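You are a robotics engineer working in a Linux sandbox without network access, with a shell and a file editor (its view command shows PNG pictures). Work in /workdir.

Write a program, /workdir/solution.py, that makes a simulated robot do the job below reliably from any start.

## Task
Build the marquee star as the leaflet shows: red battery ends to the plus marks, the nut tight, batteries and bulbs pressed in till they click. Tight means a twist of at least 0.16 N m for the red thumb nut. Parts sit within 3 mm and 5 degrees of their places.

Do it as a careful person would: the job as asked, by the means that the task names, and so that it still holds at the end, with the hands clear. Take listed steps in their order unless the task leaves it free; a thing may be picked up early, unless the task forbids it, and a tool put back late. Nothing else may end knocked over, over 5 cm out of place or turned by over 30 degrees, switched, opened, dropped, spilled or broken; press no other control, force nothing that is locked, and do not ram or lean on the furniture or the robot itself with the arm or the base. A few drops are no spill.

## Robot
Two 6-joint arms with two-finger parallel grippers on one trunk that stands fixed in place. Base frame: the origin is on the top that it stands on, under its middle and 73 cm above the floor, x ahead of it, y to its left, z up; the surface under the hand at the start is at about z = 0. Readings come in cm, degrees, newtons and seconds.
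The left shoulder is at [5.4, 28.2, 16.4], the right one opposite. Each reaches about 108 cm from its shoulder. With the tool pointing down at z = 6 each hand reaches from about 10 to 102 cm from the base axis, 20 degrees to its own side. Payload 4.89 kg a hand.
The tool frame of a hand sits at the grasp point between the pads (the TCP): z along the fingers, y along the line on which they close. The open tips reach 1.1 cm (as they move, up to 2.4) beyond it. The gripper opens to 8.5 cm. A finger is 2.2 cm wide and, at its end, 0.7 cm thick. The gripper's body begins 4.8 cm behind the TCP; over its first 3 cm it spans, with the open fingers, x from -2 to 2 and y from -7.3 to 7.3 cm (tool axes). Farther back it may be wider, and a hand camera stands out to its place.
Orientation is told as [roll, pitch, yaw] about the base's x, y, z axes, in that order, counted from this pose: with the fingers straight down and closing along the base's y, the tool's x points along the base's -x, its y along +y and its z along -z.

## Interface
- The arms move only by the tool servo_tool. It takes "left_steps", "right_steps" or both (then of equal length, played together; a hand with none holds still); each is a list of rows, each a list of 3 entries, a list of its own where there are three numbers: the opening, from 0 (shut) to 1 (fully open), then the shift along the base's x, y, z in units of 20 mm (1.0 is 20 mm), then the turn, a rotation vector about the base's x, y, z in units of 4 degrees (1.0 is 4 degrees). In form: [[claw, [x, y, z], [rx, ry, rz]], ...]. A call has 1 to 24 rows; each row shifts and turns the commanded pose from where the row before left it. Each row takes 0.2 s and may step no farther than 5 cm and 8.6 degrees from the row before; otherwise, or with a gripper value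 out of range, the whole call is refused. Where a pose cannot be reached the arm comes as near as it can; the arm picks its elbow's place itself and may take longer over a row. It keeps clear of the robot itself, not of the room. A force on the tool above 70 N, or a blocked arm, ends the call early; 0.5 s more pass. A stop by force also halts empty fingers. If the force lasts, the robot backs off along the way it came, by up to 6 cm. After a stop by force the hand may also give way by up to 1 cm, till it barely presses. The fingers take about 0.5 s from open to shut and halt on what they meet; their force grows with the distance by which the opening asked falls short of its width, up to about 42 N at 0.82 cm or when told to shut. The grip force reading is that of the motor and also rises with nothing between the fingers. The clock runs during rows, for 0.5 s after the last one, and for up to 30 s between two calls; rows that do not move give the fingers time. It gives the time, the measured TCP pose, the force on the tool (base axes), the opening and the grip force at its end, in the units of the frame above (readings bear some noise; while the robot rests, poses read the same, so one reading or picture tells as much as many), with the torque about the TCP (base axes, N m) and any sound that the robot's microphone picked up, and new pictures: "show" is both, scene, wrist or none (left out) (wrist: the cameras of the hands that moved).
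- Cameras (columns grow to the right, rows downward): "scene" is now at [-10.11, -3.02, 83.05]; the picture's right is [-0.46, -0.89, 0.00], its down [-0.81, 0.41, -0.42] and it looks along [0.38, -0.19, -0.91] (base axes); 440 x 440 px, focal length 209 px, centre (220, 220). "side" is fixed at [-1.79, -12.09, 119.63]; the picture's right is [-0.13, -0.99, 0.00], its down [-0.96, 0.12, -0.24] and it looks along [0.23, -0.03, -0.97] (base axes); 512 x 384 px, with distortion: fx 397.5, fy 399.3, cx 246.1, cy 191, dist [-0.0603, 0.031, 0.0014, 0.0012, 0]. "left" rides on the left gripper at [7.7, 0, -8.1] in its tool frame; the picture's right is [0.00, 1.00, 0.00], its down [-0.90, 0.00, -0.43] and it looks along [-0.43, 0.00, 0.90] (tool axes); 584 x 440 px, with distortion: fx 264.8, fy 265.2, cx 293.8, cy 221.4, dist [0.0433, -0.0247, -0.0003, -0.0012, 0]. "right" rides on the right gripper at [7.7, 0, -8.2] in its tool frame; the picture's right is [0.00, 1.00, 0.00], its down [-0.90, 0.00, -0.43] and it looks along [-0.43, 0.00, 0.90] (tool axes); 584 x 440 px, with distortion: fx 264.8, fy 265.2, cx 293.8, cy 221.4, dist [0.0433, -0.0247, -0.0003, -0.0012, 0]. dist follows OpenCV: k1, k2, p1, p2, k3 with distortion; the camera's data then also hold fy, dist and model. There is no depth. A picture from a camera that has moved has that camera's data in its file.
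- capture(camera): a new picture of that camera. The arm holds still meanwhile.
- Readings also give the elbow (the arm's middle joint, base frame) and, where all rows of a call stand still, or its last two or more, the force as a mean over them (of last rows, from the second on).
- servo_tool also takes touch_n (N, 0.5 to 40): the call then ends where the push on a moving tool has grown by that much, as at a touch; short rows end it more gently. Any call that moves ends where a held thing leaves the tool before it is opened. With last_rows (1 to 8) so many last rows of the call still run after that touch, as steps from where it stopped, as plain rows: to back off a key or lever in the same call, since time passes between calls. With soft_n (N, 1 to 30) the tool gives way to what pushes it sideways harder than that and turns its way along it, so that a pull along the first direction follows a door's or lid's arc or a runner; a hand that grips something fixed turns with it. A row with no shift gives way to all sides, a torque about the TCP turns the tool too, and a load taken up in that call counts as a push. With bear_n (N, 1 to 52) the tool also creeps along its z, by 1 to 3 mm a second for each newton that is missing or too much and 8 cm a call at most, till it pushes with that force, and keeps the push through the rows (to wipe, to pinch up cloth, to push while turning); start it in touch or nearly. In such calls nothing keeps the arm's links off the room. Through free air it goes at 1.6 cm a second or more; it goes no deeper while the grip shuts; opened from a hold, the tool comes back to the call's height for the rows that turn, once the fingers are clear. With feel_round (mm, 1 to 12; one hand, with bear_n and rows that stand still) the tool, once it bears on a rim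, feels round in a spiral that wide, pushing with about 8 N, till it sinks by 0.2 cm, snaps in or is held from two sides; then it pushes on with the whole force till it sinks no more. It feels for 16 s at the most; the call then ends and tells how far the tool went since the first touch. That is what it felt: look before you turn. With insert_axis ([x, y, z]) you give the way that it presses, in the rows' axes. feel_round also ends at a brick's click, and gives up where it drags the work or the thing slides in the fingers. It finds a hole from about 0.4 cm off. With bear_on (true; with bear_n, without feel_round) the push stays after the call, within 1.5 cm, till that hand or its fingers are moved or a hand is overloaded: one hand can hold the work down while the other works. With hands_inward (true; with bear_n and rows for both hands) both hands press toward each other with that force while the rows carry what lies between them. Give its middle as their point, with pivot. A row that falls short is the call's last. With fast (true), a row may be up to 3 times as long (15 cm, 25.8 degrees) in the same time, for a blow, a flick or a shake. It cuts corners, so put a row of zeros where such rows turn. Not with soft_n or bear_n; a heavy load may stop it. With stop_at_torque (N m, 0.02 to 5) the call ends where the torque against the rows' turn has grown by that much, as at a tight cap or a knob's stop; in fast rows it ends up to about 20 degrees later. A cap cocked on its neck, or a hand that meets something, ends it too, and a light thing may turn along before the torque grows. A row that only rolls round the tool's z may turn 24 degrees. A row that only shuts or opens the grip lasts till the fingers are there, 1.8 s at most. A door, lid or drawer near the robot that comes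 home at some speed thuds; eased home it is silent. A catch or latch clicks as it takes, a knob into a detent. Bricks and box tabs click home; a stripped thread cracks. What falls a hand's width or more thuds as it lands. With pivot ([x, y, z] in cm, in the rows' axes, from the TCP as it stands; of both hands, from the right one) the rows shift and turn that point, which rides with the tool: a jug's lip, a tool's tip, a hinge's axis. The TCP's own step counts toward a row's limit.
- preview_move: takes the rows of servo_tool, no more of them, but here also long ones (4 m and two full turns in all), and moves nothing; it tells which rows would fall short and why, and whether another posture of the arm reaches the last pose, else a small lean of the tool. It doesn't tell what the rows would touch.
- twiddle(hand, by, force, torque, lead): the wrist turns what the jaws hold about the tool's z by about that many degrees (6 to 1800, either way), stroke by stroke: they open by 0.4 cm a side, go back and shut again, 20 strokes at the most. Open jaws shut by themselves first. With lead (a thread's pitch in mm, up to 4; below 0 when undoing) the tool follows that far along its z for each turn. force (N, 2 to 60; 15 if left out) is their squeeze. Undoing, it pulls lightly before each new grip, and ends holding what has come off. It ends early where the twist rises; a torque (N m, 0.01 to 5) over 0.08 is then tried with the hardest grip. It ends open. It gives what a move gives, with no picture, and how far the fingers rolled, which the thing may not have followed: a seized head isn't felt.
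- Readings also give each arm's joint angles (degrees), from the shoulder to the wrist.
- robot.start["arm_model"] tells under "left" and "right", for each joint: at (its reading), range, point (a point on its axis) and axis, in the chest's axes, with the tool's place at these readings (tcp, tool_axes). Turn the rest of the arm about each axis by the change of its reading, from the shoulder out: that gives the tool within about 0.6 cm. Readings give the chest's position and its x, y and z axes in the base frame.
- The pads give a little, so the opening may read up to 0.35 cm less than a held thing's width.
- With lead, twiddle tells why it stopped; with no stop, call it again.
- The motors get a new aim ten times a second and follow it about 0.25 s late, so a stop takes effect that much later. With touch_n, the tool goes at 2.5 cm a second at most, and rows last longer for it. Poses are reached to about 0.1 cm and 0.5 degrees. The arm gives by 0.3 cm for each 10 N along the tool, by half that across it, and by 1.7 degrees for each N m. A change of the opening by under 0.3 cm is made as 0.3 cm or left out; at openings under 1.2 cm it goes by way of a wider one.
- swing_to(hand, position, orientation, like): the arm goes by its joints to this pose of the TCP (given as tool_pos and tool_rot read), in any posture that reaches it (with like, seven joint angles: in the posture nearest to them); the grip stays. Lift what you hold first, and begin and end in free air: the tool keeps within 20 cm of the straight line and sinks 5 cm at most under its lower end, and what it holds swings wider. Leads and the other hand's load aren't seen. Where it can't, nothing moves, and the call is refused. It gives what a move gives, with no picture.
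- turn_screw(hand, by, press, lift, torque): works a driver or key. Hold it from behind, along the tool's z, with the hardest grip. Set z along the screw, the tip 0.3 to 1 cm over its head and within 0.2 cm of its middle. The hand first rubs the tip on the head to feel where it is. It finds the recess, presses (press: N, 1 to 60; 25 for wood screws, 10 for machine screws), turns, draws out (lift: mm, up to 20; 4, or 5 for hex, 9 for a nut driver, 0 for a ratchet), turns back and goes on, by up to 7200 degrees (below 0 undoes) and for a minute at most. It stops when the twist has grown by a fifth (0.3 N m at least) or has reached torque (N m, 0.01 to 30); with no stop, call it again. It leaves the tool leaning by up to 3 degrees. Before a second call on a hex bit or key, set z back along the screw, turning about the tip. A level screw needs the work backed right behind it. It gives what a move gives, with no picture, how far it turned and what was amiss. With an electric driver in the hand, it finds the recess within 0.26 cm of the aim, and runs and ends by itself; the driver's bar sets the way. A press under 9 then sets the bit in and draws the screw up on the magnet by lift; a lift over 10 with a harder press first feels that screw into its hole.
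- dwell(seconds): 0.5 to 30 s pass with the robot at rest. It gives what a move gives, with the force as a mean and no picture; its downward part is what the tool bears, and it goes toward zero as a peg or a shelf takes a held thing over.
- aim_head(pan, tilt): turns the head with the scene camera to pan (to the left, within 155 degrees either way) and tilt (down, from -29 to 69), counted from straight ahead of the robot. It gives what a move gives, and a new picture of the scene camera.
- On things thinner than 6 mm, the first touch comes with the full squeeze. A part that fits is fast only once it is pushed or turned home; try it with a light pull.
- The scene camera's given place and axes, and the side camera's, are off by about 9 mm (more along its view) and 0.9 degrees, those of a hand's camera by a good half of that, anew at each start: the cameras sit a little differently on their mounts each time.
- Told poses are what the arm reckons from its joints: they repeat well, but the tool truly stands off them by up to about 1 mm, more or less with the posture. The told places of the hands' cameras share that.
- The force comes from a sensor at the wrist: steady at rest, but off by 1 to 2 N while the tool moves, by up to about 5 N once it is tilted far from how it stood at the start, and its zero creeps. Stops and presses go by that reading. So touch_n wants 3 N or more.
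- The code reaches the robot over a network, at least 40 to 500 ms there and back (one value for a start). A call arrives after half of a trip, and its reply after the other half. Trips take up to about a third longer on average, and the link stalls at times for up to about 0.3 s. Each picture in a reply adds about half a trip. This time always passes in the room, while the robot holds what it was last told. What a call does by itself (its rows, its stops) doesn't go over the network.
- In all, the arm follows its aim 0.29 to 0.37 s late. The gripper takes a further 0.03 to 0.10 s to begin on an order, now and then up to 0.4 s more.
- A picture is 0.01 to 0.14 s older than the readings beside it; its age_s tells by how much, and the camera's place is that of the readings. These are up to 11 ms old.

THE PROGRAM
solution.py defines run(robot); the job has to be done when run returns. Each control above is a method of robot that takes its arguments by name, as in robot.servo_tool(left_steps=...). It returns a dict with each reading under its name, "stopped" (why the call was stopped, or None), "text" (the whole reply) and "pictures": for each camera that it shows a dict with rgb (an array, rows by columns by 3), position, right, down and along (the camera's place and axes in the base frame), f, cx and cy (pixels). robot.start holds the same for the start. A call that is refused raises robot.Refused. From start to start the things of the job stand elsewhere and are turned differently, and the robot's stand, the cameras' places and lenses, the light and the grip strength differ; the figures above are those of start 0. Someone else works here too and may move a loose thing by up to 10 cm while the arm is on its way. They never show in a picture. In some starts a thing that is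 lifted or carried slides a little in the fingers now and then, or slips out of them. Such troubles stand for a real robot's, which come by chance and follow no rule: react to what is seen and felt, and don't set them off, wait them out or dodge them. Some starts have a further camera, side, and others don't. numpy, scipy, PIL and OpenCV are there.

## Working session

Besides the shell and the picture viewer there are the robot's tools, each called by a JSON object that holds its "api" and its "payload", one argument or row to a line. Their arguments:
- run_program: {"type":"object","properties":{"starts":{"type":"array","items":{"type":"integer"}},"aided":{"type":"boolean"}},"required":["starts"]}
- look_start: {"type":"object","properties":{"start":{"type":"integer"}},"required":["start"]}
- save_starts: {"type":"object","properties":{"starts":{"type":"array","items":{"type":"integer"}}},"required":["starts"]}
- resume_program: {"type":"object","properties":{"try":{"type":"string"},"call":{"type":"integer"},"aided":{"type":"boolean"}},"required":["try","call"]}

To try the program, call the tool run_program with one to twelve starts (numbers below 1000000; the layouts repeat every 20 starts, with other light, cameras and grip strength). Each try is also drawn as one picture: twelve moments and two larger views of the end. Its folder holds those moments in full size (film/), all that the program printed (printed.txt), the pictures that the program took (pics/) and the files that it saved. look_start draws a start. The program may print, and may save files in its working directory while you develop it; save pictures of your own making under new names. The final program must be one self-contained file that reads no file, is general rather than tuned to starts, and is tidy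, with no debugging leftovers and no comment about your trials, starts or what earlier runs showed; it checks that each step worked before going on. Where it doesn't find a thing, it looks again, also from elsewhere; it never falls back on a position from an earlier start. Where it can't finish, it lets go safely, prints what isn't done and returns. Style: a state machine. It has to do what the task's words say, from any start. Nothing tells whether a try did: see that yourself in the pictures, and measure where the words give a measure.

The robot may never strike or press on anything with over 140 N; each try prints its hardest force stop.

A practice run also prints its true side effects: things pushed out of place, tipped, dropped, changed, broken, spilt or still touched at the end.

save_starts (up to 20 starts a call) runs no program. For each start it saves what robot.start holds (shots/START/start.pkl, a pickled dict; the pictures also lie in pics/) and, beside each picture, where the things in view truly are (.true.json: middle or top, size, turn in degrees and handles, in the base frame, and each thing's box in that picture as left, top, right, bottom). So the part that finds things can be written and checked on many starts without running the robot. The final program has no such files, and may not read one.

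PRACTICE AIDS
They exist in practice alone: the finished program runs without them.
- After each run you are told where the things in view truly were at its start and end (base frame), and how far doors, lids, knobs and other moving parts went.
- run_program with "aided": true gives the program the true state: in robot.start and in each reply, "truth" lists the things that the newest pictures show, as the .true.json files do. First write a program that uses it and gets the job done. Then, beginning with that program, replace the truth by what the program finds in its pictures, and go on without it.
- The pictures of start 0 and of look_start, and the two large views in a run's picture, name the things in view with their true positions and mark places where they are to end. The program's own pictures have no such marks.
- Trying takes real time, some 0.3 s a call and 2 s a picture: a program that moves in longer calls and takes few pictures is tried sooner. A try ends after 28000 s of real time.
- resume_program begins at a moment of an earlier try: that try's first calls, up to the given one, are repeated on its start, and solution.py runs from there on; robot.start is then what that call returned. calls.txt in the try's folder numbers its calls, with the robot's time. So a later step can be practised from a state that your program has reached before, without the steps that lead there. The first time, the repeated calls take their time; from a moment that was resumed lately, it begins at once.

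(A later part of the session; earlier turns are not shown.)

```bash
cd /workdir && cat src/i_job.py && cat build.sh resume.sh
```

```text
# ---------------------------------------------------------------- the state machine

# Places for the hand from which to look for the tray.
VIEWPOINTS = [(42, -20, 33), (40, -32, 33), (40, -6, 33), (32, -20, 36)]
# Yaw, pitch, distance and sideways offset of the looks at the tray.
CALIBRATION_LOOKS = {
    "left": [(-90, 25, 24, 0), (-150, 5, 21, 0), (-60, -10, 24, 7), (10, 20, 24, 0), (-30, 12, 33, -12)],
    "right": [(0, 25, 24, 0), (-70, 5, 21, 0), (40, -5, 24, 7), (100, 20, 24, 0), (0, 12, 33, -12)]}
# Places to look at for loose parts, in the tray's frame.
USUAL_PLACES = [(-12, 24), (1, 26), (14, 30), (24, 36), (14, 48), (1, 47), (-12, 45)]
STAR_PLACES = [(-12, 4), (-4, -8), (6, -6), (4, 8)]
OUTER_PLACES = [(-24, 26), (-24, 6), (-16, -16), (8, -20), (30, 18), (34, 40), (26, 58), (12, 64), (-2, 62)]
RIGHT_PLACES = [(-14, -16), (0, -14), (10, -18), (22, -30), (10, -40), (-4, -38), (-14, -34)]
MOST_TROUBLES, MOST_SHIFTS = 8, 6
OTHER = {"left": "right", "right": "left"}


class State(Enum):
    (START, NEXT_STEP, LOCATE, SEARCH, TAKE, PULL_OFF, LIFT, LAY_ASIDE, FIT, SECURE, CHECK, RECOVER, FINISH,
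     END) = range(14)


class Job:
    """Each state is the method of the same name and returns the next state."""

    def __init__(self, robot):
        self.arms = {side: Arm(robot, side) for side in ("left", "right")}
        self.workers, self.active, self.bench = {}, None, None
        self.steps, self.step = leaflet(), None
        self.trouble, self.last_seen = None, None
        self.searches = self.shifts = self.troubles = 0

    def run(self):
        state = State.START
        while state is not State.END:
            try:
                state = getattr(self, state.name.lower())()
            except Trouble as trouble:
                print(f"{self.step.name if self.step else 'start'}: {trouble}")
                self.trouble, self.troubles = trouble, self.troubles + 1
                state = State.FINISH if self.troubles > MOST_TROUBLES else State.RECOVER if self.step else State.START

    def park(self, side):
        arm = self.arms[side]
        if arm.aim.p[2] > 80:
            return
        if self.bench:
            Worker(arm, self.bench).go_to_first([([Pose(vec(38, -22 * arm.inward, 34), attitude(0))], True)])
        arm.opening = FULL_OPENING
        arm.move(at_height(arm.aim, 22), Pose(vec(38, -27 * arm.inward, 55), attitude(0)),
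                 Pose(vec(38, -24 * arm.inward, 85), attitude(0, -70)))

    def unpark(self, side):
        arm = self.arms[side]
        arm.move(Pose(vec(38, -27 * arm.inward, min(arm.aim.p[2], 55)), attitude(0)),
                 Pose(vec(38, -20 * arm.inward, 32), attitude(0)))

    def use(self, side):
        """Gives the room over the bench to one arm."""
        if self.active != side:
            self.park(OTHER[side])
            self.unpark(side)
            self.active = side
            if side in self.workers:
                self.bench.track(self.workers[side].look(self.bench.star.to_base(SOCKET_TOP * UP), 24, 0))
        if self.bench and side not in self.workers:
            self.calibrate(side, self.bench.star)

    def calibrate(self, side, tray, views=()):
        """Learns how the hand's camera sits, how it tints, and where the tray stands for this arm."""
        arm, views = self.arms[side], list(views)
        worker = Worker(arm, Bench(tray))
        for yaw, pitch, distance, offset in CALIBRATION_LOOKS[side]:
            views += worker.look(tray.to_base(2 * UP), distance, yaw, (offset,), pitch)
            arm.mount, tray, error = fit_camera(views, tray, arm.mount)
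        if len(views) < 3 or error > 0.5:
            raise Trouble("the camera could not be calibrated on the tray")
        arm.gains = white_balance(views, tray)
        if side == "left":
            self.bench = Bench(face_plus_marks(views, tray))
        self.bench.star = self.bench.tray if side == "left" else tray
        self.workers[side] = Worker(arm, self.bench)

    def survey(self, places, yaw, stray=None):
        worker = self.workers[self.active]
        worker.arm.opening = min(worker.arm.opening, 4.0)
        views = [view for x, y in places for view in worker.look(self.bench.tray.to_base(vec(x, y, 1)), 31, yaw)]
        self.bench.update(views, lambda place: True, stray)

    def assign(self, side):
        self.use(side)
        self.step.begin(self.workers[side])

    @property
    def missing(self):
        """Whether fewer parts of this step's kind are known than the steps to come need."""
        kind = self.step.kind
        return kind != "face" and (sum(part.kind == kind for part in self.bench.loose)
                                   < sum(step.kind == kind for step in self.steps))

    def start(self):
        """Looks for the tray from the next viewpoint, calibrates on it and surveys the loose parts."""
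        self.use("left")
        arm, viewpoint = self.arms["left"], vec(*VIEWPOINTS[self.troubles % len(VIEWPOINTS)])
        if arm.aim.p[2] < 29:
            arm.rise(30 - arm.aim.p[2])
        path = arm.path([Pose(viewpoint, attitude(0, 12))])
        if not arm.can_follow(path):
            raise Trouble("the viewpoint is out of reach")
        arm.glide(path, picture=True)
        view = arm.view()
        tray = find_tray(view)
        if tray is None:
            raise Trouble("the tray was not seen")
        self.calibrate("left", tray, [view])
        self.survey(USUAL_PLACES, -20)
        return State.NEXT_STEP

    def next_step(self):
        if not self.steps:
            return State.FINISH
        self.step, self.last_seen = self.steps[0], None
        self.searches = self.shifts = self.troubles = 0
        self.assign(self.step.side)
        return State.LOCATE

    def locate(self):
        if self.missing and self.searches < 2:
            return State.SEARCH
        found = self.step.locate()
        if self.step.part:
            self.last_seen = self.step.part.centre
        return State.TAKE if found else State.SEARCH

    def search(self):
        """Looks for a missing part: first where it was last, then ever farther afield and from other sides."""
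        self.searches += 1
        stage, kind = self.searches, self.step.kind
        if stage > 7:
            print(f"{self.step.name}: no {kind} was found")
            return State.FINISH
        self.assign("right" if stage == 5 or kind == "face" else "left")
        if kind == "face":
            return State.LOCATE
        if stage == 1 and self.last_seen is not None:
            x, y, _ = self.bench.tray.from_base(self.last_seen)
            self.survey([(x - 6, y + 5), (x, y - 5), (x + 6, y + 5)], -20, kind)
        else:
            places = {3: OUTER_PLACES, 5: RIGHT_PLACES, 6: OUTER_PLACES}.get(stage, USUAL_PLACES + STAR_PLACES)
            self.survey(places, (-20, -20, -20, -80, 20, -80, 40)[stage - 1], kind)
        return State.LOCATE

    def take(self):
        self.searches = min(self.searches, 2 * self.missing)
        self.step.take()
        return State.PULL_OFF if self.bench.on_peg(self.step.part) else State.LIFT

    def pull_off(self):
        """A firm grip on the thin keeper also rubs on its peg's collar, so the other hand holds the board down."""
        side, arm = OTHER[self.active], self.arms[self.active]
        self.unpark(side)
        Worker(self.arms[side], self.bench).hold_board()
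        arm.follow(arm.path([shifted(arm.aim, 1.6 * UP)], 0.2))
        self.arms[side].rise(5.0)
        self.park(side)
        return State.LIFT

    def lift(self):
        self.step.lift()
        return State.FIT if self.step.direct else State.LAY_ASIDE

    def lay_aside(self):
        self.step.lay_aside()
        self.shifts += 1
        if self.shifts > MOST_SHIFTS:
            return State.FINISH
        return State.RECOVER if isinstance(self.trouble, OutOfReach) else State.LOCATE

    def fit(self):
        self.step.fit()
        return State.SECURE

    def secure(self):
        self.step.secure()
        return State.CHECK

    def check(self):
        self.step.check()
        self.steps.pop(0)
        return State.NEXT_STEP

    def recover(self):
        """Frees the hand and finds out how far the step has come."""
        step, worker = self.step, self.workers.get(self.active)
        if worker is None:
            self.assign(step.side)
            return State.LOCATE
        self.park(OTHER[self.active])
        if worker.holding:
            worker.arm.rise(max(11.5 - worker.arm.aim.p[2], 0.5))
            return State.LAY_ASIDE
        if worker.held_width:
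            self.last_seen, self.searches = worker.arm.pose.p, 0
        worker.let_go(0.8, max(11.5 - worker.arm.aim.p[2], 0.5))
        self.assign(OTHER[self.active] if isinstance(self.trouble, OutOfReach) else self.active)
        self.trouble = None
        return State.SECURE if step.near_goal() else State.LOCATE

    def finish(self):
        """Lays down what is held, takes the hand away and tells what is not done."""
        worker = self.workers.get(self.active)
        try:
            if worker and worker.holding:
                self.step.lay_aside()
            elif worker and worker.arm.aim.p[2] < 11:
                worker.let_go(0.8, 11.5 - worker.arm.aim.p[2])
            for side in self.arms:
                self.park(side)
        except Trouble as trouble:
            print(f"while clearing the hand: {trouble}")
        print("Not done: " + ", ".join(step.name for step in self.steps) if self.steps else "The star is built.")
        return State.END


def run(robot):
    Job(robot).run()
#!/bin/bash
cd /workdir
if [ "$1" = final ]; then cat src/*.py > solution.py; else cat src/*.py dev/devtail.py $2 > solution.py; fi
python -m py_compile solution.py && (python -m pyflakes solution.py 2>/dev/null | head)
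#!/bin/bash
# usage: resume.sh RUN CALL [stop after step]
cd /workdir
python - "$@" <<'P'
import pickle,sys,base64
S=pickle.load(open(f'runs/{sys.argv[1]}/states.pkl','rb')); n=int(sys.argv[2]); d=S[n]; d['n']=n
open('dev/resume.py','w').write(f"\nimport base64\nRESUME=pickle.loads(base64.b64decode({base64.b64encode(pickle.dumps(d))!r}))\nSTOP_AFTER={sys.argv[3] if len(sys.argv)>3 else None!r}\n")
P
./build.sh dev dev/resume.py
```

```bash
cd /workdir && cat src/a_base.py src/b_arm.py
```

```text
"""Builds the marquee star: batteries, keeper, face, rosette, nut, red bulbs, gold bulbs.

Lengths are in cm, angles in degrees, forces in newtons.
"""
from collections import namedtuple
from dataclasses import dataclass
from enum import Enum
from functools import cached_property
from itertools import product

import cv2
import numpy as np
from scipy.optimize import least_squares
from scipy.spatial.distance import cdist
from scipy.spatial.transform import Rotation

# ---------------------------------------------------------------- geometry

EX, EY, UP = np.eye(3)
FINGERS_DOWN = np.diag([-1.0, 1.0, -1.0])
Pose = namedtuple("Pose", "p R")


class Trouble(Exception):
    """A step did not go as it should; the state machine decides what follows."""


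class OutOfReach(Trouble):
    """This arm cannot get there; the other one may."""


def vec(*values):
    return np.array(values, float)


def norm(v):
    return np.linalg.norm(v, axis=-1)


def unit(v):
    return v / (norm(v)[..., None] + 1e-12)


def wrap(angle, period=360.0):
    return (angle + period / 2) % period - period / 2


def rotation(vector):
    return Rotation.from_rotvec(vector, degrees=True).as_matrix()


def rotation_vector(R):
    return Rotation.from_matrix(R).as_rotvec(degrees=True)


def angle_between(a, b):
    return np.degrees(np.arccos(np.clip(np.sum(unit(a) * unit(b), -1), -1, 1)))


def swing(a, b):
    """The smallest rotation vector that takes direction a to direction b."""
    return unit(np.cross(a, b)) * angle_between(a, b)


def bearing(v):
    return np.degrees(np.arctan2(v[1], v[0]))


def direction(yaw, rise=0.0):
    yaw, rise = np.broadcast_arrays(np.radians(yaw), np.radians(rise))
    return np.stack([np.cos(yaw) * np.cos(rise), np.sin(yaw) * np.cos(rise), np.sin(rise)], -1)


def attitude(yaw, pitch=0.0):
    """Tool axes; a positive pitch leans the wrist toward the yaw and lifts the camera's side."""
    return rotation(yaw * UP) @ rotation(pitch * EY) @ FINGERS_DOWN


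def lean_and_yaw(R):
    lean = swing(-UP, R[:, 2])
    return lean, bearing(rotation(-lean) @ -R[:, 0])


def shifted(pose, shift):
    return Pose(pose.p + shift, pose.R)


def alike(a, b, distance, angle):
    return norm(a.p - b.p) < distance and angle_between(a.R, b.R).max() < angle


def circle(centre, radius, count, start=0.0):
    return centre + radius * direction(start + np.linspace(0, 360, count, endpoint=False))


def line(a, b, step):
    return np.linspace(a, b, int(norm(np.subtract(b, a)) / step) + 2)


# ---------------------------------------------------------------- the kit

BOARD_TOP, TRAY_FLOOR, SOCKET_TOP, FACE_TOP, WALL_TOP, STUD_TOP = 0.9, 1.3, 3.3, 3.7, 3.9, 7.2
SOCKETS = np.vstack([circle(SOCKET_TOP * UP, r, 5) for r in (5.59, 9.385)])
POSTS = circle(SOCKET_TOP * UP, 5.5, 5, 36)
PLUS_MARKS = np.array([[2.08, -3.55, TRAY_FLOOR], [-2.08, -3.55, TRAY_FLOOR]])


def star_outline(tip, notch, z, step):
    corners = [r * direction(36.0 * k) + z * UP for k, r in zip(range(11), [tip, notch] * 6)]
    return np.vstack([line(a, b, step)[:-1] for a, b in zip(corners, corners[1:])])


@dataclass
class Frame:
    """A place and a turn about the vertical."""
    origin: np.ndarray
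    yaw: float

    def to_base(self, points):
        return self.origin + np.asarray(points, float) @ rotation(self.yaw * UP).T

    def from_base(self, points):
        return (np.asarray(points, float) - self.origin) @ rotation(self.yaw * UP)


# ---------------------------------------------------------------- the arms

FULL_OPENING = 8.53
CAMERA_AT = vec(7.7, 0.0, -8.1)
WRIST_LENGTH, WRIST_OFFSET, TWIST_LIMIT = 24.2, 13.4, 168.0


def tip_reach(width):
    """How far the fingertips stand beyond the TCP at this opening."""
    return float(np.interp(width, [0, 1.3, 2.5, 4.3, 6.5, 8.53], [2.41, 2.43, 2.41, 2.2, 1.8, 1.12]))


class Arm:
    """One arm with its gripper and hand camera. It keeps track of the pose last commanded."""

    def __init__(self, robot, side):
        self.robot, self.side = robot, side
        self.inward = 1.0 if side == "right" else -1.0
        self.foot = vec(*robot.start["arm_model"][side]["point"][0])
        self.reply = robot.start
        self.aim = self.pose
        self.aim_weight = 1
        self.opening = FULL_OPENING
        self.mount = np.zeros(6)
        self.gains = np.ones(3)
        self.clicks = 0

    def send(self, control, **arguments):
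        try:
            self.reply = getattr(self.robot, control)(**arguments)
        except self.robot.Refused as refusal:
            raise Trouble(f"the {self.side} arm refused a move: {refusal}") from refusal
        self.clicks += any(sound in self.reply["text"].partition("heard:")[2] for sound in ("snap", "click"))

    def reading(self, name):
        return np.array(self.reply[f"{self.side}_{name}"], float)

    @property
    def pose(self):
        turn = Rotation.from_euler("xyz", self.reading("tool_rot"), degrees=True).as_matrix()
        return Pose(self.reading("tool_pos"), turn @ FINGERS_DOWN)

    @property
    def width(self):
        return float(self.reading("grip_width"))

    @property
    def stopped(self):
        return self.reply["stopped"] is not None

    @property
    def stop_reason(self):
        return (self.reply["stopped"] or "out of reach").partition(";")[0].rpartition(": ")[2]

    def wrist(self, pose):
        """The wrist's centre, the arm plane's normal and the axis of the last joint but one."""
        centre = pose.p - WRIST_LENGTH * pose.R[:, 2]
        out = (centre - self.foot)[:2]
        aside = np.degrees(np.arcsin(min(1.0, WRIST_OFFSET / norm(out))))
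        across = direction(bearing(out) - self.inward * aside + 90)
        return centre, across, unit(np.cross(pose.R[:, 2], across))

    def twist(self, pose):
        """The angle of the last joint."""
        axis = self.wrist(pose)[2]
        return np.degrees(np.arctan2(-axis @ pose.R[:, 1], -axis @ pose.R[:, 0]))

    def path(self, stops, step=4.0, start=None):
        """Poses a row apart through the stops, turning the way that the last joint allows."""
        poses, here = [], start or self.aim
        for there in stops:
            (lean0, yaw0), (lean1, yaw1) = lean_and_yaw(here.R), lean_and_yaw(there.R)
            expected = self.twist(there) - self.twist(here) + bearing(
                (self.wrist(there)[1] @ rotation(bearing(self.wrist(here)[1]) * UP)))
            spin = expected + wrap(yaw1 - yaw0 - expected)
            turning = np.hypot(spin, norm(lean1 - lean0)) + 0.25 * min(abs(spin), norm(lean1 - lean0))
            count = int(max(norm(there.p - here.p) / step, turning / 8.0)) + 1
            for t in np.arange(1, count + 1) / count:
                R = rotation(lean0 + t * (lean1 - lean0)) @ attitude(yaw0 + t * spin)
                poses.append(Pose(here.p + t * (there.p - here.p), R))
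            here = there
        return poses

    def rows(self, poses):
        claw = float(np.clip(self.opening / FULL_OPENING, 0, 1))
        return [[claw, ((b.p - a.p) / 2).tolist(), (rotation_vector(b.R @ a.R.T) / 4).tolist()]
                for a, b in zip([self.aim] + poses, poses)]

    def can_follow(self, poses):
        """Whether the arm reaches all these poses in turn without meeting the robot."""
        if max(abs(self.twist(pose)) for pose in poses) > max(TWIST_LIMIT, abs(self.twist(self.aim)) + 1):
            return False
        chosen = np.unique(np.linspace(0, len(poses) - 1, 24).round().astype(int))
        try:
            reply = self.robot.preview_move(**{self.side + "_steps": self.rows([poses[i] for i in chosen])})
        except self.robot.Refused:
            return False
        return "every row is in reach" in reply["text"]

    def follow(self, poses, picture=False, **options):
        """Runs along the poses; returns whether the last one was reached without a stop."""
        for first in range(0, len(poses), 24):
            part, before = poses[first:first + 24], self.aim
            show = "wrist" if picture and first + 24 >= len(poses) else "none"
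            self.send("servo_tool", **{self.side + "_steps": self.rows(part)}, show=show, **options)
            self.aim = part[-1]
            if "bear_n" in options or "soft_n" in options or "out of reach" in self.reply["text"]:
                self.lose_aim()
                return False
            if self.stopped:
                if "on the row's line" in self.reply["stopped"]:
                    way = unit(self.aim.p - before.p)
                    self.aim = Pose(before.p + way * ((self.pose.p - before.p) @ way), self.aim.R)
                    self.aim_weight = min(self.aim_weight, 2)
                else:
                    self.lose_aim()
                return False
        return True

    def lose_aim(self):
        self.aim, self.aim_weight = self.pose, 0

    def settle_aim(self):
        """In free air the measured pose tells where the commanded one lies."""
        share = 1.0 / (self.aim_weight + 1)
        self.aim_weight = min(self.aim_weight + 1, 9)
        turn = rotation(share * rotation_vector(self.pose.R @ self.aim.R.T))
        self.aim = Pose(self.aim.p + share * (self.pose.p - self.aim.p), turn @ self.aim.R)

    def glide(self, poses, picture=False):
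        """A move through free air that ends at rest. At the end of its reach the arm may fall a little short."""
        if not self.follow(poses + poses[-1:], picture) and (self.stopped or not alike(self.pose, poses[-1], 1.0, 3)):
            raise Trouble(f"the {self.side} arm did not finish its move: {self.stop_reason}")
        self.settle_aim()

    def move(self, *stops, step=4.0, picture=False):
        self.glide(self.path(stops, step), picture)

    def rise(self, height):
        """Goes straight up by this much, or as far as the arm reaches."""
        poses = self.path([shifted(self.aim, height * UP)], 1.0)
        if not self.follow(poses + poses[-1:]) and self.stopped:
            raise Trouble(f"the {self.side} arm was stopped as it rose: {self.stop_reason}")
        self.settle_aim()

    def feel(self, pose, force=4.0, step=0.25):
        """Goes straight toward the pose till it touches; returns whether it touched."""
        return not self.follow(self.path([pose], step), touch_n=force)

    def grip(self, opening):
        self.opening = opening
        self.follow([self.aim])

    def view(self):
        """The hand camera's picture from where the arm now rests."""
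        pictures = self.reply.get("pictures", {})
        if self.side not in pictures or self.reply is self.robot.start:
            pictures = self.robot.capture(camera=self.side)["pictures"]
        return View(pictures[self.side], self.mount, self.gains, self.pose, self.width)


def looking_at(target, distance, yaw, pitch):
    """The tool pose whose camera sees the target from this distance, clear of the fingers."""
    R = attitude(yaw, pitch)
    sight = R @ vec(-np.sin(np.radians(12)), 0, np.cos(np.radians(12)))
    return Pose(target - distance * sight - R @ CAMERA_AT, R)
```

```bash
cd /workdir && cat src/f_grasp.py src/g_worker.py; cat dev/devtail.py; cat dev/edit.py; ls runs | tail -20
```

```text
# ---------------------------------------------------------------- grasps

Grasp = namedtuple("Grasp", "pose width cost")


def grasp_at(point, R, width, aside, height, cost):
    """The grasp that has the point between the pads, aside from their middle and this far over the tips."""
    return Grasp(Pose(point - R @ vec(aside, 0, tip_reach(width) - height), R), width, cost)


def heading_and_rise(axis):
    return bearing(axis), 90 - angle_between(axis, UP)


def fitting_grasps(part):
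    """Grasps from which the part can go straight to its place."""
    (heading, rise), width = heading_and_rise(part.axis), WIDTHS[part.kind]
    if part.kind in BULBS:
        for slant, turn in product((26, 30, 34), (0, -7, 7)):
            if 20 < 90 - rise - slant < 53:
                yield grasp_at(part.centre, attitude(heading + turn, 90 - rise - slant), width, -0.4, 0.6,
                               abs(slant - 30) / 50 + abs(turn) / 70)
    elif part.kind == "battery":
        for way, end in product((1, -1), (1, -1)):
            pitch = 12 * end - rise
            yield grasp_at(part.at(1.7 * end), attitude(heading + 90 * (1 - way), way * pitch), width, 0, 0.35,
                           abs(pitch) / 100 + 0.2 * (way < 0))
    elif part.kind == "keeper":
        holds = [(0, 0.45), *product((0, -1.7, 1.7), (0.17, 0.12, 0.07, 0.02))]
        for turn, (along, height) in product((0, 180), holds):
            yield grasp_at(part.at(along), attitude(heading + turn), width, 0, height, abs(along) / 2 - 7 * height)
    elif rise > 77:
        for yaw in range(0, 360, 10):
            yield grasp_at(part.centre, attitude(yaw), width, 0, 0.3, 0)


def shifting_grasps(part):
    """Grasps that will do for taking the part to a clear place.

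    A hold is: the place along the part, the width there, the turn of the hand, and the place on the pads.
    """
    (heading, rise), width = heading_and_rise(part.axis), WIDTHS[part.kind]
    if part.kind in BULBS:
        holds = [*product([0], [width], np.add.outer((0, 180), range(-40, 41, 10)).flat, (-0.8, -0.4, 0, 0.4, 0.8),
                          (0.6, 0.2)),
                 *product([-2.1], [1.72], (0, 180), [0], [0.4]),
                 *product((-2.85, -3.3, -3.9), [1.0], (0, 180), [0], [0.3]),
                 *product([-1.2], [4.7], (90, 270), (-0.6, 0, 0.6), [0.55])]
    elif part.kind in DISCS:
        holds = product([0], [width], range(0, 360, 10 if rise > 77 else 180), (-0.5, 0, 0.5), (0.3, 0))
    else:
        heights, length = ((0.45, 0.2), 5.0) if part.kind == "battery" else ([0.12], 5.8)
        holds = [*product((-2, -1, 0, 1, 2), [width], (0, 180), [0], heights),
                 *product([0], [length], (90, 270), (-0.7, -0.35, 0, 0.35, 0.7), heights[:1])]
    leans = np.vstack([0 * UP, circle(0 * UP, 18, 4 if part.kind in BULBS + ("battery",) else 0, heading)])
    for (along, width, turn, aside, height), lean in product(holds, leans):
        cost = norm(lean) / 120 + abs(aside) / 5 + abs(along) / 12 + 0.15 * (height < 0.25) + 0.3 * (width > 4.5)
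        grasp = grasp_at(part.at(along), rotation(lean) @ attitude(heading + turn), width, aside, height, cost)
        if part.kind not in BULBS or along or hand_gap(grasp.pose, width, part.balls) > -0.03:
            yield grasp


def seat_poses(held, goal):
    """Tool poses that put the held part at the goal."""
    if goal.kind in BULBS + DISCS:
        upright = rotation(swing(FINGERS_DOWN @ held.axis, UP)) @ FINGERS_DOWN
        attitudes = [rotation(yaw * UP) @ upright for yaw in range(0, 360, 15)]
    else:
        attitudes = []
        for axis in [goal.axis] + [-goal.axis] * (goal.kind == "keeper"):
            R = attitude(bearing(axis) - bearing(FINGERS_DOWN @ held.axis))
            attitudes.append(rotation(swing(R @ held.axis, axis)) @ R)
    return [Pose(goal.centre - R @ held.centre, R) for R in attitudes]


# ---------------------------------------------------------------- an arm at the bench

def at_height(pose, least):
    return Pose(np.r_[pose.p[:2], max(pose.p[2], least)], pose.R)


class Worker:
    """Moves an arm about the bench without touching anything, and looks, takes and lays down."""

    def __init__(self, arm, bench):
        self.arm, self.bench, self.held, self.held_width = arm, bench, None, 0.0
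        self.hub = vec(38, -12 * arm.inward, 30)
        self.bad_grasps = []

    def room(self, poses, opening=None, skip=None):
        return self.bench.clearance(self.arm, poses, self.arm.opening if opening is None else opening, skip)

    def awkwardness(self, pose):
        twist = abs(self.arm.twist(pose))
        return np.inf if twist > TWIST_LIMIT else 0.1 * (twist / 180) ** 2

    def route(self, stops):
        """A clear path to the first stop, from which the arm also reaches the others; else None."""
        arm, goal = self.arm, stops[0]
        hub = Pose(self.hub, attitude(lean_and_yaw(goal.R)[1]))
        near = alike(at_height(goal, 99), at_height(arm.aim, 99), 10, 15)
        lowest = min(max(goal.p[2], arm.aim.p[2]), 13) if near else 13
        for detour, heights in (([], (lowest, 14, 19, 26)), ([hub], (11.5, 19, 34))):
            for height in heights:
                up, over = at_height(arm.aim, height), at_height(goal, height)
                crossing = arm.path(detour + [over], 2.0, up)
                if self.bench.clearance(arm, crossing, max(arm.opening, self.held_width), held=self.held).min() > 0.8:
                    path = arm.path([up, up] + detour + [over, over, goal], 2.5 if self.held_width else 4.0)
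                    if arm.can_follow(path + arm.path(stops[1:], start=goal)):
                        return path
                    break
        return None

    def go_to_first(self, options, tries=30, picture=False):
        """Goes to the first of the options (stops, thing) that is in reach and returns its thing, else None."""
        failed = []
        for stops, thing in options:
            if any(alike(stops[0], pose, 1.5, 12) for pose in failed):
                continue
            path = self.route(stops)
            if path:
                self.arm.glide(path, picture)
                return thing
            failed.append(stops[0])
            if len(failed) >= tries:
                break
        return None

    def look(self, place, distance, yaw, offsets=(0.0,), pitch=12):
        """Views of a place from about this yaw, one for each sideways offset; none if it is out of reach."""
        options = []
        for turn in (0, -30, 30, -60, 60, -90, 90, -135, 135, 180):
            pose = looking_at(place, distance, yaw + turn, pitch)
            stops = [shifted(pose, offset * pose.R[:, 1]) for offset in offsets]
            if max(map(self.awkwardness, stops)) < 1 and self.room(stops).min() > 1.0:
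                options.append((stops, stops))
        stops = self.go_to_first(options, 5, picture=True)
        views = [self.arm.view()] if stops else []
        for stop in (stops or [])[1:]:
            self.arm.move(stop, picture=True)
            views.append(self.arm.view())
        return views

    def look_closely(self, place, yaw):
        self.arm.opening = min(self.arm.opening, 4.0)
        views = self.look(place, 19, yaw, (4.5, -4.5)) or self.look(place, 26, yaw, (5.5, -5.5), 0)
        if not views:
            raise OutOfReach("the camera cannot get over the place")
        return views

    def rank(self, part, grasps, least):
        """The grasps with room enough round the fingers, the best first."""
        grasps = [grasp for grasp in grasps if self.awkwardness(grasp.pose) < 1
                  and not any(alike(grasp.pose, pose, 0.45, 9) for pose in self.bad_grasps)]
        rooms = [self.room([grasp.pose], grasp.width + 0.4, part)[0] for grasp in grasps]
        merits = [2 * min(room, 0.45) - grasp.cost - self.awkwardness(grasp.pose) for grasp, room in zip(grasps, rooms)]
        return [grasps[k] for k in np.argsort(merits)[::-1] if rooms[k] > least]

    def take(self, part, grasps):
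        """Grips the part by the first of the grasps that is in reach; returns whether one was."""
        arm = self.arm
        arm.opening = min(max(arm.opening, 3.0), 5.5)
        grasp = self.go_to_first([([shifted(g.pose, 5 * UP), g.pose], g) for g in grasps])
        if grasp is None:
            return False
        spares = (1.4, 1.0, 0.7, 0.55, 0.4)
        arm.opening = grasp.width + next((spare for spare in spares
                                          if self.room([grasp.pose], grasp.width + spare, part)[0] > 0.28), spares[-1])
        self.bad_grasps.append(grasp.pose)
        arm.move(shifted(grasp.pose, 3.2 * UP))
        if arm.feel(grasp.pose) and arm.pose.p[2] > grasp.pose.p[2] + 0.25:
            raise Trouble(f"the fingers met something above the {part.kind}")
        self.bench.loose = [other for other in self.bench.loose if other is not part]
        arm.grip(0.0)
        if abs(arm.width + 0.1 - grasp.width) > 0.35:
            raise Trouble(f"the fingers did not close on the {part.kind} as expected")
        self.bad_grasps.clear()
        self.held, self.held_width = part.in_hand(grasp.pose), grasp.width
        self.held.centre[1] *= grasp.width != WIDTHS[part.kind]
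        return True

    def hold_board(self):
        """Presses the board down at a clear spot between the star and the keeper's peg.

        The fingers stay a little apart, since shut ones jolt on a hard, flat top.
        """
        arm, tray = self.arm, self.bench.tray
        arm.opening = 1.4
        poses = [Pose(tray.to_base(vec(x, y, BOARD_TOP + tip_reach(arm.opening))), attitude(0))
                 for y, x in product(range(16, -3, -3), (-8, -11, -5))]
        poses = [pose for pose in poses if self.room([shifted(pose, 0.4 * UP)])[0] > 1.0]
        for _ in range(3):
            pose = self.go_to_first([([shifted(pose, 4 * UP), pose], pose) for pose in poses], 8)
            if pose is None:
                break
            if arm.feel(shifted(pose, -0.7 * UP)) and arm.pose.p[2] < pose.p[2] + 0.3:
                arm.follow([arm.aim] * 4, bear_n=35, bear_on=True)
                return
            arm.rise(4.0)
            poses = [other for other in poses if norm(other.p - pose.p) > 5]
        print("the board could not be held down")

    @property
    def holding(self):
        return self.held_width > 0 and self.arm.width > 0.4 * self.held_width

    def check_hold(self):
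        if not self.holding:
            raise Trouble("the part slipped out of the fingers")

    def look_in_hand(self, view):
        """Measures anew how the part sits in the fingers."""
        self.check_hold()
        expected, closing = self.held.carried(view.tool), view.tool.R[:, 1]
        sight = unit(expected.centre - view.eye)

        def unlikely(kind, centres, axes):
            shift = centres - expected.centre
            return ((shift @ closing) ** 2 + 0.02 * np.tanh(norm(shift) / 0.4)
                    + 0.06 * np.tanh((shift @ sight / 0.5) ** 2)
                    + 0.01 * (angle_between(axes, expected.axis) / 3) ** 2)

        turn = 0.05 if expected.kind in BULBS + ("battery",) else 0.0
        part = max((fit_part(expected, [view], shift, turn, unlikely, scoring=HELD_SCORES) for shift in (0.2, 0.6)),
                   key=lambda p: p.score - unlikely(p.kind, p.centre, p.axis))
        if part.score > 0.3:
            self.held = part.in_hand(view.tool)

    def let_go(self, spare=0.8, rise=4.0):
        self.arm.grip(self.arm.width + spare)
        self.held, self.held_width = None, 0.0
        self.arm.rise(rise)

    def clear_places(self):
        """Level places with nothing near them, the handiest first."""
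        things, places = self.bench.obstacles(), []
        for x, y in product(np.arange(24, 54, 2.0), np.arange(-4, 40, 2.0)):
            rim = circle(vec(x, y, 0), 4.6, 8)
            place = vec(x, y, self.bench.ground(rim[0]))
            if all(self.bench.ground(point) == place[2] for point in rim):
                free = (norm(things[:, :3] - place) - things[:, 3]).min()
                if free > 4.0:
                    places.append((norm(place - vec(40, 16, 0)) - 5 * min(free, 7), place))
        return [place for _, place in sorted(places, key=lambda entry: entry[0])]

    def layings(self):
        """Ways to lay the held part down at a clear place: best so that it is easy to take again, else anyhow."""
        held, width, places = self.held, self.held_width, self.clear_places()
        rise = 12 if held.kind in BULBS else 90 if held.kind in DISCS else 0
        for place, heading in product(places[:6], (-40, 10, -90, 60)):
            laid = Part(held.kind, place, direction(heading, rise))
            laid.centre = place + (BODIES[held.kind][:, 3] - laid.balls[:, 2] + place[2]).max() * UP
            if not self.rank(laid, fitting_grasps(laid), 0.3):
                continue
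            R = attitude(heading if held.kind in DISCS else heading - bearing(FINGERS_DOWN @ held.axis))
            R = rotation(swing(R @ held.axis, laid.axis)) @ R
            poses = [Pose(laid.centre + lift * UP - R @ held.centre, R) for lift in np.arange(0, 1.5, 0.1)]
            pose = next((pose for pose in poses if self.room([pose], width + 0.8)[0] > 0.25), None)
            if pose and self.awkwardness(pose) < 1:
                yield [shifted(pose, 6.5 * UP), pose], (pose, laid)
        for place in places[::4]:
            pose = Pose(place + (tip_reach(width) + 0.1) * UP, attitude(0))
            yield [shifted(pose, 9 * UP), pose], (pose, held.carried(pose))

    def lay_aside(self):
        found = self.go_to_first(self.layings())
        if found is None:
            raise Trouble(f"there was no clear place for the {self.held.kind}")
        pose, laid = found
        self.check_hold()
        self.arm.feel(shifted(pose, 0.03 * UP), 3.0)
        self.let_go()
        self.bench.loose.append(laid)




# ---- development logging
import pickle, time, traceback
np.set_printoptions(suppress=True, precision=2, linewidth=170)
_out=[]; _say=print
def print(*a):
    s=' '.join(str(x) for x in a); _out.append(s)
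    if not s.startswith((' ','==','CAL','CHECK','FACE','FIND','PARTS')): _say(s[:200])
LOG=[]; TAG=['']; ROB=[None]
class Logged:
    def __init__(s,r):
        s._r=r; s.start=r.start; s.Refused=r.Refused; s.n=0; s.truth=r.start.get('truth'); s.t=0; ROB[0]=s
    def __getattr__(s,name):
        f=getattr(s._r,name)
        def call(**kw):
            try: rep=f(**kw)
            except s.Refused as e:
                print('    REFUSED',name,str(e)[:200]); raise
            s.n+=1
            light={k:v for k,v in rep.items() if k!='pictures'}
            light['pictures']={c:{a:b for a,b in p.items() if a!='rgb'} for c,p in rep.get('pictures',{}).items()}
            LOG.append((s.n,TAG[0],name,kw,light))
            s.t=rep.get('t',s.t)
            if rep.get('truth'): s.truth=rep['truth']
            extra=[l for l in rep['text'].split('\n') if not l.startswith(('left_','right_','chest','head','t:','stops so','left joints','right joints','every row'))]
            side='right' if 'right_steps' in kw else 'left'
            opts={k:v for k,v in kw.items() if k in('touch_n','bear_n','feel_round','stop_at_torque')}
            if name=='preview_move':
                if extra: print(f'    [{s.n}] no:',' | '.join(extra)[:110])
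            elif extra or opts or (name=='servo_tool' and len(kw[side+'_steps'])==1):
                print(f'    [{s.n} {s.t}]',opts or name[:7],rep.get(side+'_tool_pos'),'F',rep.get(side+'_wrist_force'),'w',rep.get(side+'_grip_width'),' | '.join(extra)[:300].replace("the force on the tool changed by as much as was asked; the commanded pose now lies on the row's line, as far along as the tool got",'touch'))
            return rep
        return call
def rep(a,tag=''): print(f'  {tag} [{a.robot.n}]',a.pose.p,a.reading('tool_rot'),'F',a.reading('wrist_force'),'M',a.reading('moment'),'w',a.width,a.reading('gripper_force'))
NAMES={'keeper':'battery keeper','battery':'teal battery','nut':'red thumb nut','rosette':'glitter rosette','red bulb':'red bulb','gold bulb':'gold bulb','face':'star face'}
def truth_of(p):
    T=[t for t in ROB[0].truth or [] if t['name']==NAMES[p.kind]]
    if not T: return ''
    c=p.at(-1.2) if p.kind in BULBS else p.centre
    t=min(T,key=lambda t:norm(c-t['centre']))
    return f"true {t['centre']} err {c-t['centre']} tilt {t.get('tilt')} yaw {t['yaw']} z {t.get('foot_top_z')}"
def _wrap_state(name):
    f=getattr(Job,name)
    def g(self):
        TAG[0]=f"{self.step.name if self.step else ''}:{name}"
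        if name!='next_step': print(f'== {TAG[0]} [{ROB[0].n} {ROB[0].t}]')
        r=f(self)
        if name=='locate' and self.step.kind!='face' and r is State.TAKE: p=self.step.part; print('  part',p.centre,p.axis,round(p.score,2),truth_of(p))
        if name=='check': print('  goal',self.step.goal.centre,truth_of(self.step.goal))
        return r
    setattr(Job,name,g)
for _s in State:
    if _s is not State.END: _wrap_state(_s.name.lower())
_lih=Worker.look_in_hand
def look_in_hand(self,view):
    b=self.held; _lih(self,view); h=self.held; p=h.carried(self.arm.pose)
    print(f'  inhand [{ROB[0].n}]',h.centre,h.axis,'moved',h.centre-b.centre,round(angle_between(h.axis,b.axis),1),'s',round(h.score,2),'lean,yaw',norm(lean_and_yaw(self.arm.pose.R)[0]).round(),lean_and_yaw(self.arm.pose.R)[1].round(),truth_of(p))
    LOG.append((ROB[0].n,'inhand','note',{'before':(b.kind,b.centre,b.axis),'after':(h.centre,h.axis,h.score)},{'pictures':{}}))
Worker.look_in_hand=look_in_hand
def _after(cls,name,show):
    f=getattr(cls,name)
    def g(self,*a,**k):
        r=f(self,*a,**k); print(show(self,r,*a)); return r
    setattr(cls,name,g)
_after(Step,'touch_top',lambda s,r:f'CHECK top {s.name} {r}')
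_after(KeeperStep,'askew',lambda s,r:f'CHECK askew {r}')
_after(FaceStep,'measure',lambda s,r,*a:f'FACE {r and (r.p,rotation_vector(r.R))}')
_after(Job,'calibrate',lambda s,r,side,*a:f'CAL {side} {s.arms[side].mount} {s.bench.star}')
_after(Job,'survey',lambda s,r,*a:f'PARTS {sorted(p.kind[:3] for p in s.bench.loose)}')
_after(Bench,'track',lambda s,r,*a:f'  TRACK {s.tray.from_base(s.star.origin)} {s.star.yaw-s.tray.yaw:.2f}')
RESUME=None; STATES={}; STOP_AFTER=None
def _dump(job):
    P=lambda L:[(p.kind,p.centre,p.axis,p.score) for p in L]
    STATES[ROB[0].n]=dict(model=ROB[0].start['arm_model'],left=len(job.steps),active=job.active,
        arms={s:(a.mount,a.gains,tuple(a.aim),a.aim_weight,a.opening) for s,a in job.arms.items()},
        benches={s:((w.bench.tray.origin,w.bench.tray.yaw),(w.bench.star.origin,w.bench.star.yaw),P(w.bench.loose),P(w.bench.fitted),w.bench.face_on) for s,w in job.workers.items()})
_ns=Job.next_step
def next_step(self):
    _dump(self); print(f'== next [{ROB[0].n}]')
    if STOP_AFTER and self.step and self.step.name==STOP_AFTER: return State.END
    return _ns(self)
Job.next_step=next_step
def _restore(job):
    d=RESUME; job.steps=job.steps[len(job.steps)-d['left']:]; job.active=d['active']
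    for s,(m,g,aim,w,o) in d['arms'].items(): a=job.arms[s]; a.mount,a.gains,a.aim,a.aim_weight,a.opening=m,g,Pose(*aim),w,o
    t,st,lo,fi,fo=d['benches']['left']
    b=Bench(Frame(*t)); b.star=Frame(*st); b.loose=[Part(*p) for p in lo]; b.fitted=[Part(*p) for p in fi]; b.face_on=fo; job.bench=b
    for s in d['benches']: job.workers[s]=Worker(job.arms[s],b)
    job.start=lambda: State.NEXT_STEP
def run(robot):
    robot=Logged(robot); t0=time.time()
    if RESUME: robot.start=dict(robot.start,arm_model=RESUME['model']); robot.n=RESUME['n']
    job=Job(robot)
    if RESUME: _restore(job)
    try: job.run()
    except Exception: _say(traceback.format_exc()[-600:])
    open('log.txt','w').write('\n'.join(_out)+'\n')
    pickle.dump(STATES,open('states.pkl','wb')); pickle.dump(LOG,open('log.pkl','wb'))
    if 'left' in job.workers:
        T=job.workers['left'].bench.tray
        pickle.dump({s:(a.mount,a.gains) for s,a in job.arms.items()}|{'tray':(T.origin,T.yaw)},open('cal.pkl','wb'))
    print('real',round(time.time()-t0),'sim',robot.t,'calls',robot.n,'left',[s.name for s in job.steps][:1],len(job.steps))
def sub(f,a,b,n=1):
    f=f if '/' in f else [x for x in __import__('glob').glob('/workdir/src/*.py') if x.split('/')[-1].startswith(f+'_')][0]
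    s=open(f).read(); assert s.count(a)>=1,(f,a); assert n==0 or s.count(a)==1,('many',f,a); open(f,'w').write(s.replace(a,b))

def between(f,a,b,new):
    import glob
    f=[x for x in glob.glob('/workdir/src/*.py') if x.split('/')[-1].startswith(f+'_')][0]
    s=open(f).read(); i=s.index(a); j=s.index(b,i) if b else len(s); open(f,'w').write(s[:i]+new+s[j:])
035_start323
035_start324
035_start326
035_start328
035_start331
036_start317
037_start328
038_start328
039_start328
040_start328
041_start328
042_start317
042_start328
043_start328
044_start328
045_start328
046_start317
047_start317
048_start317
049_start328
```

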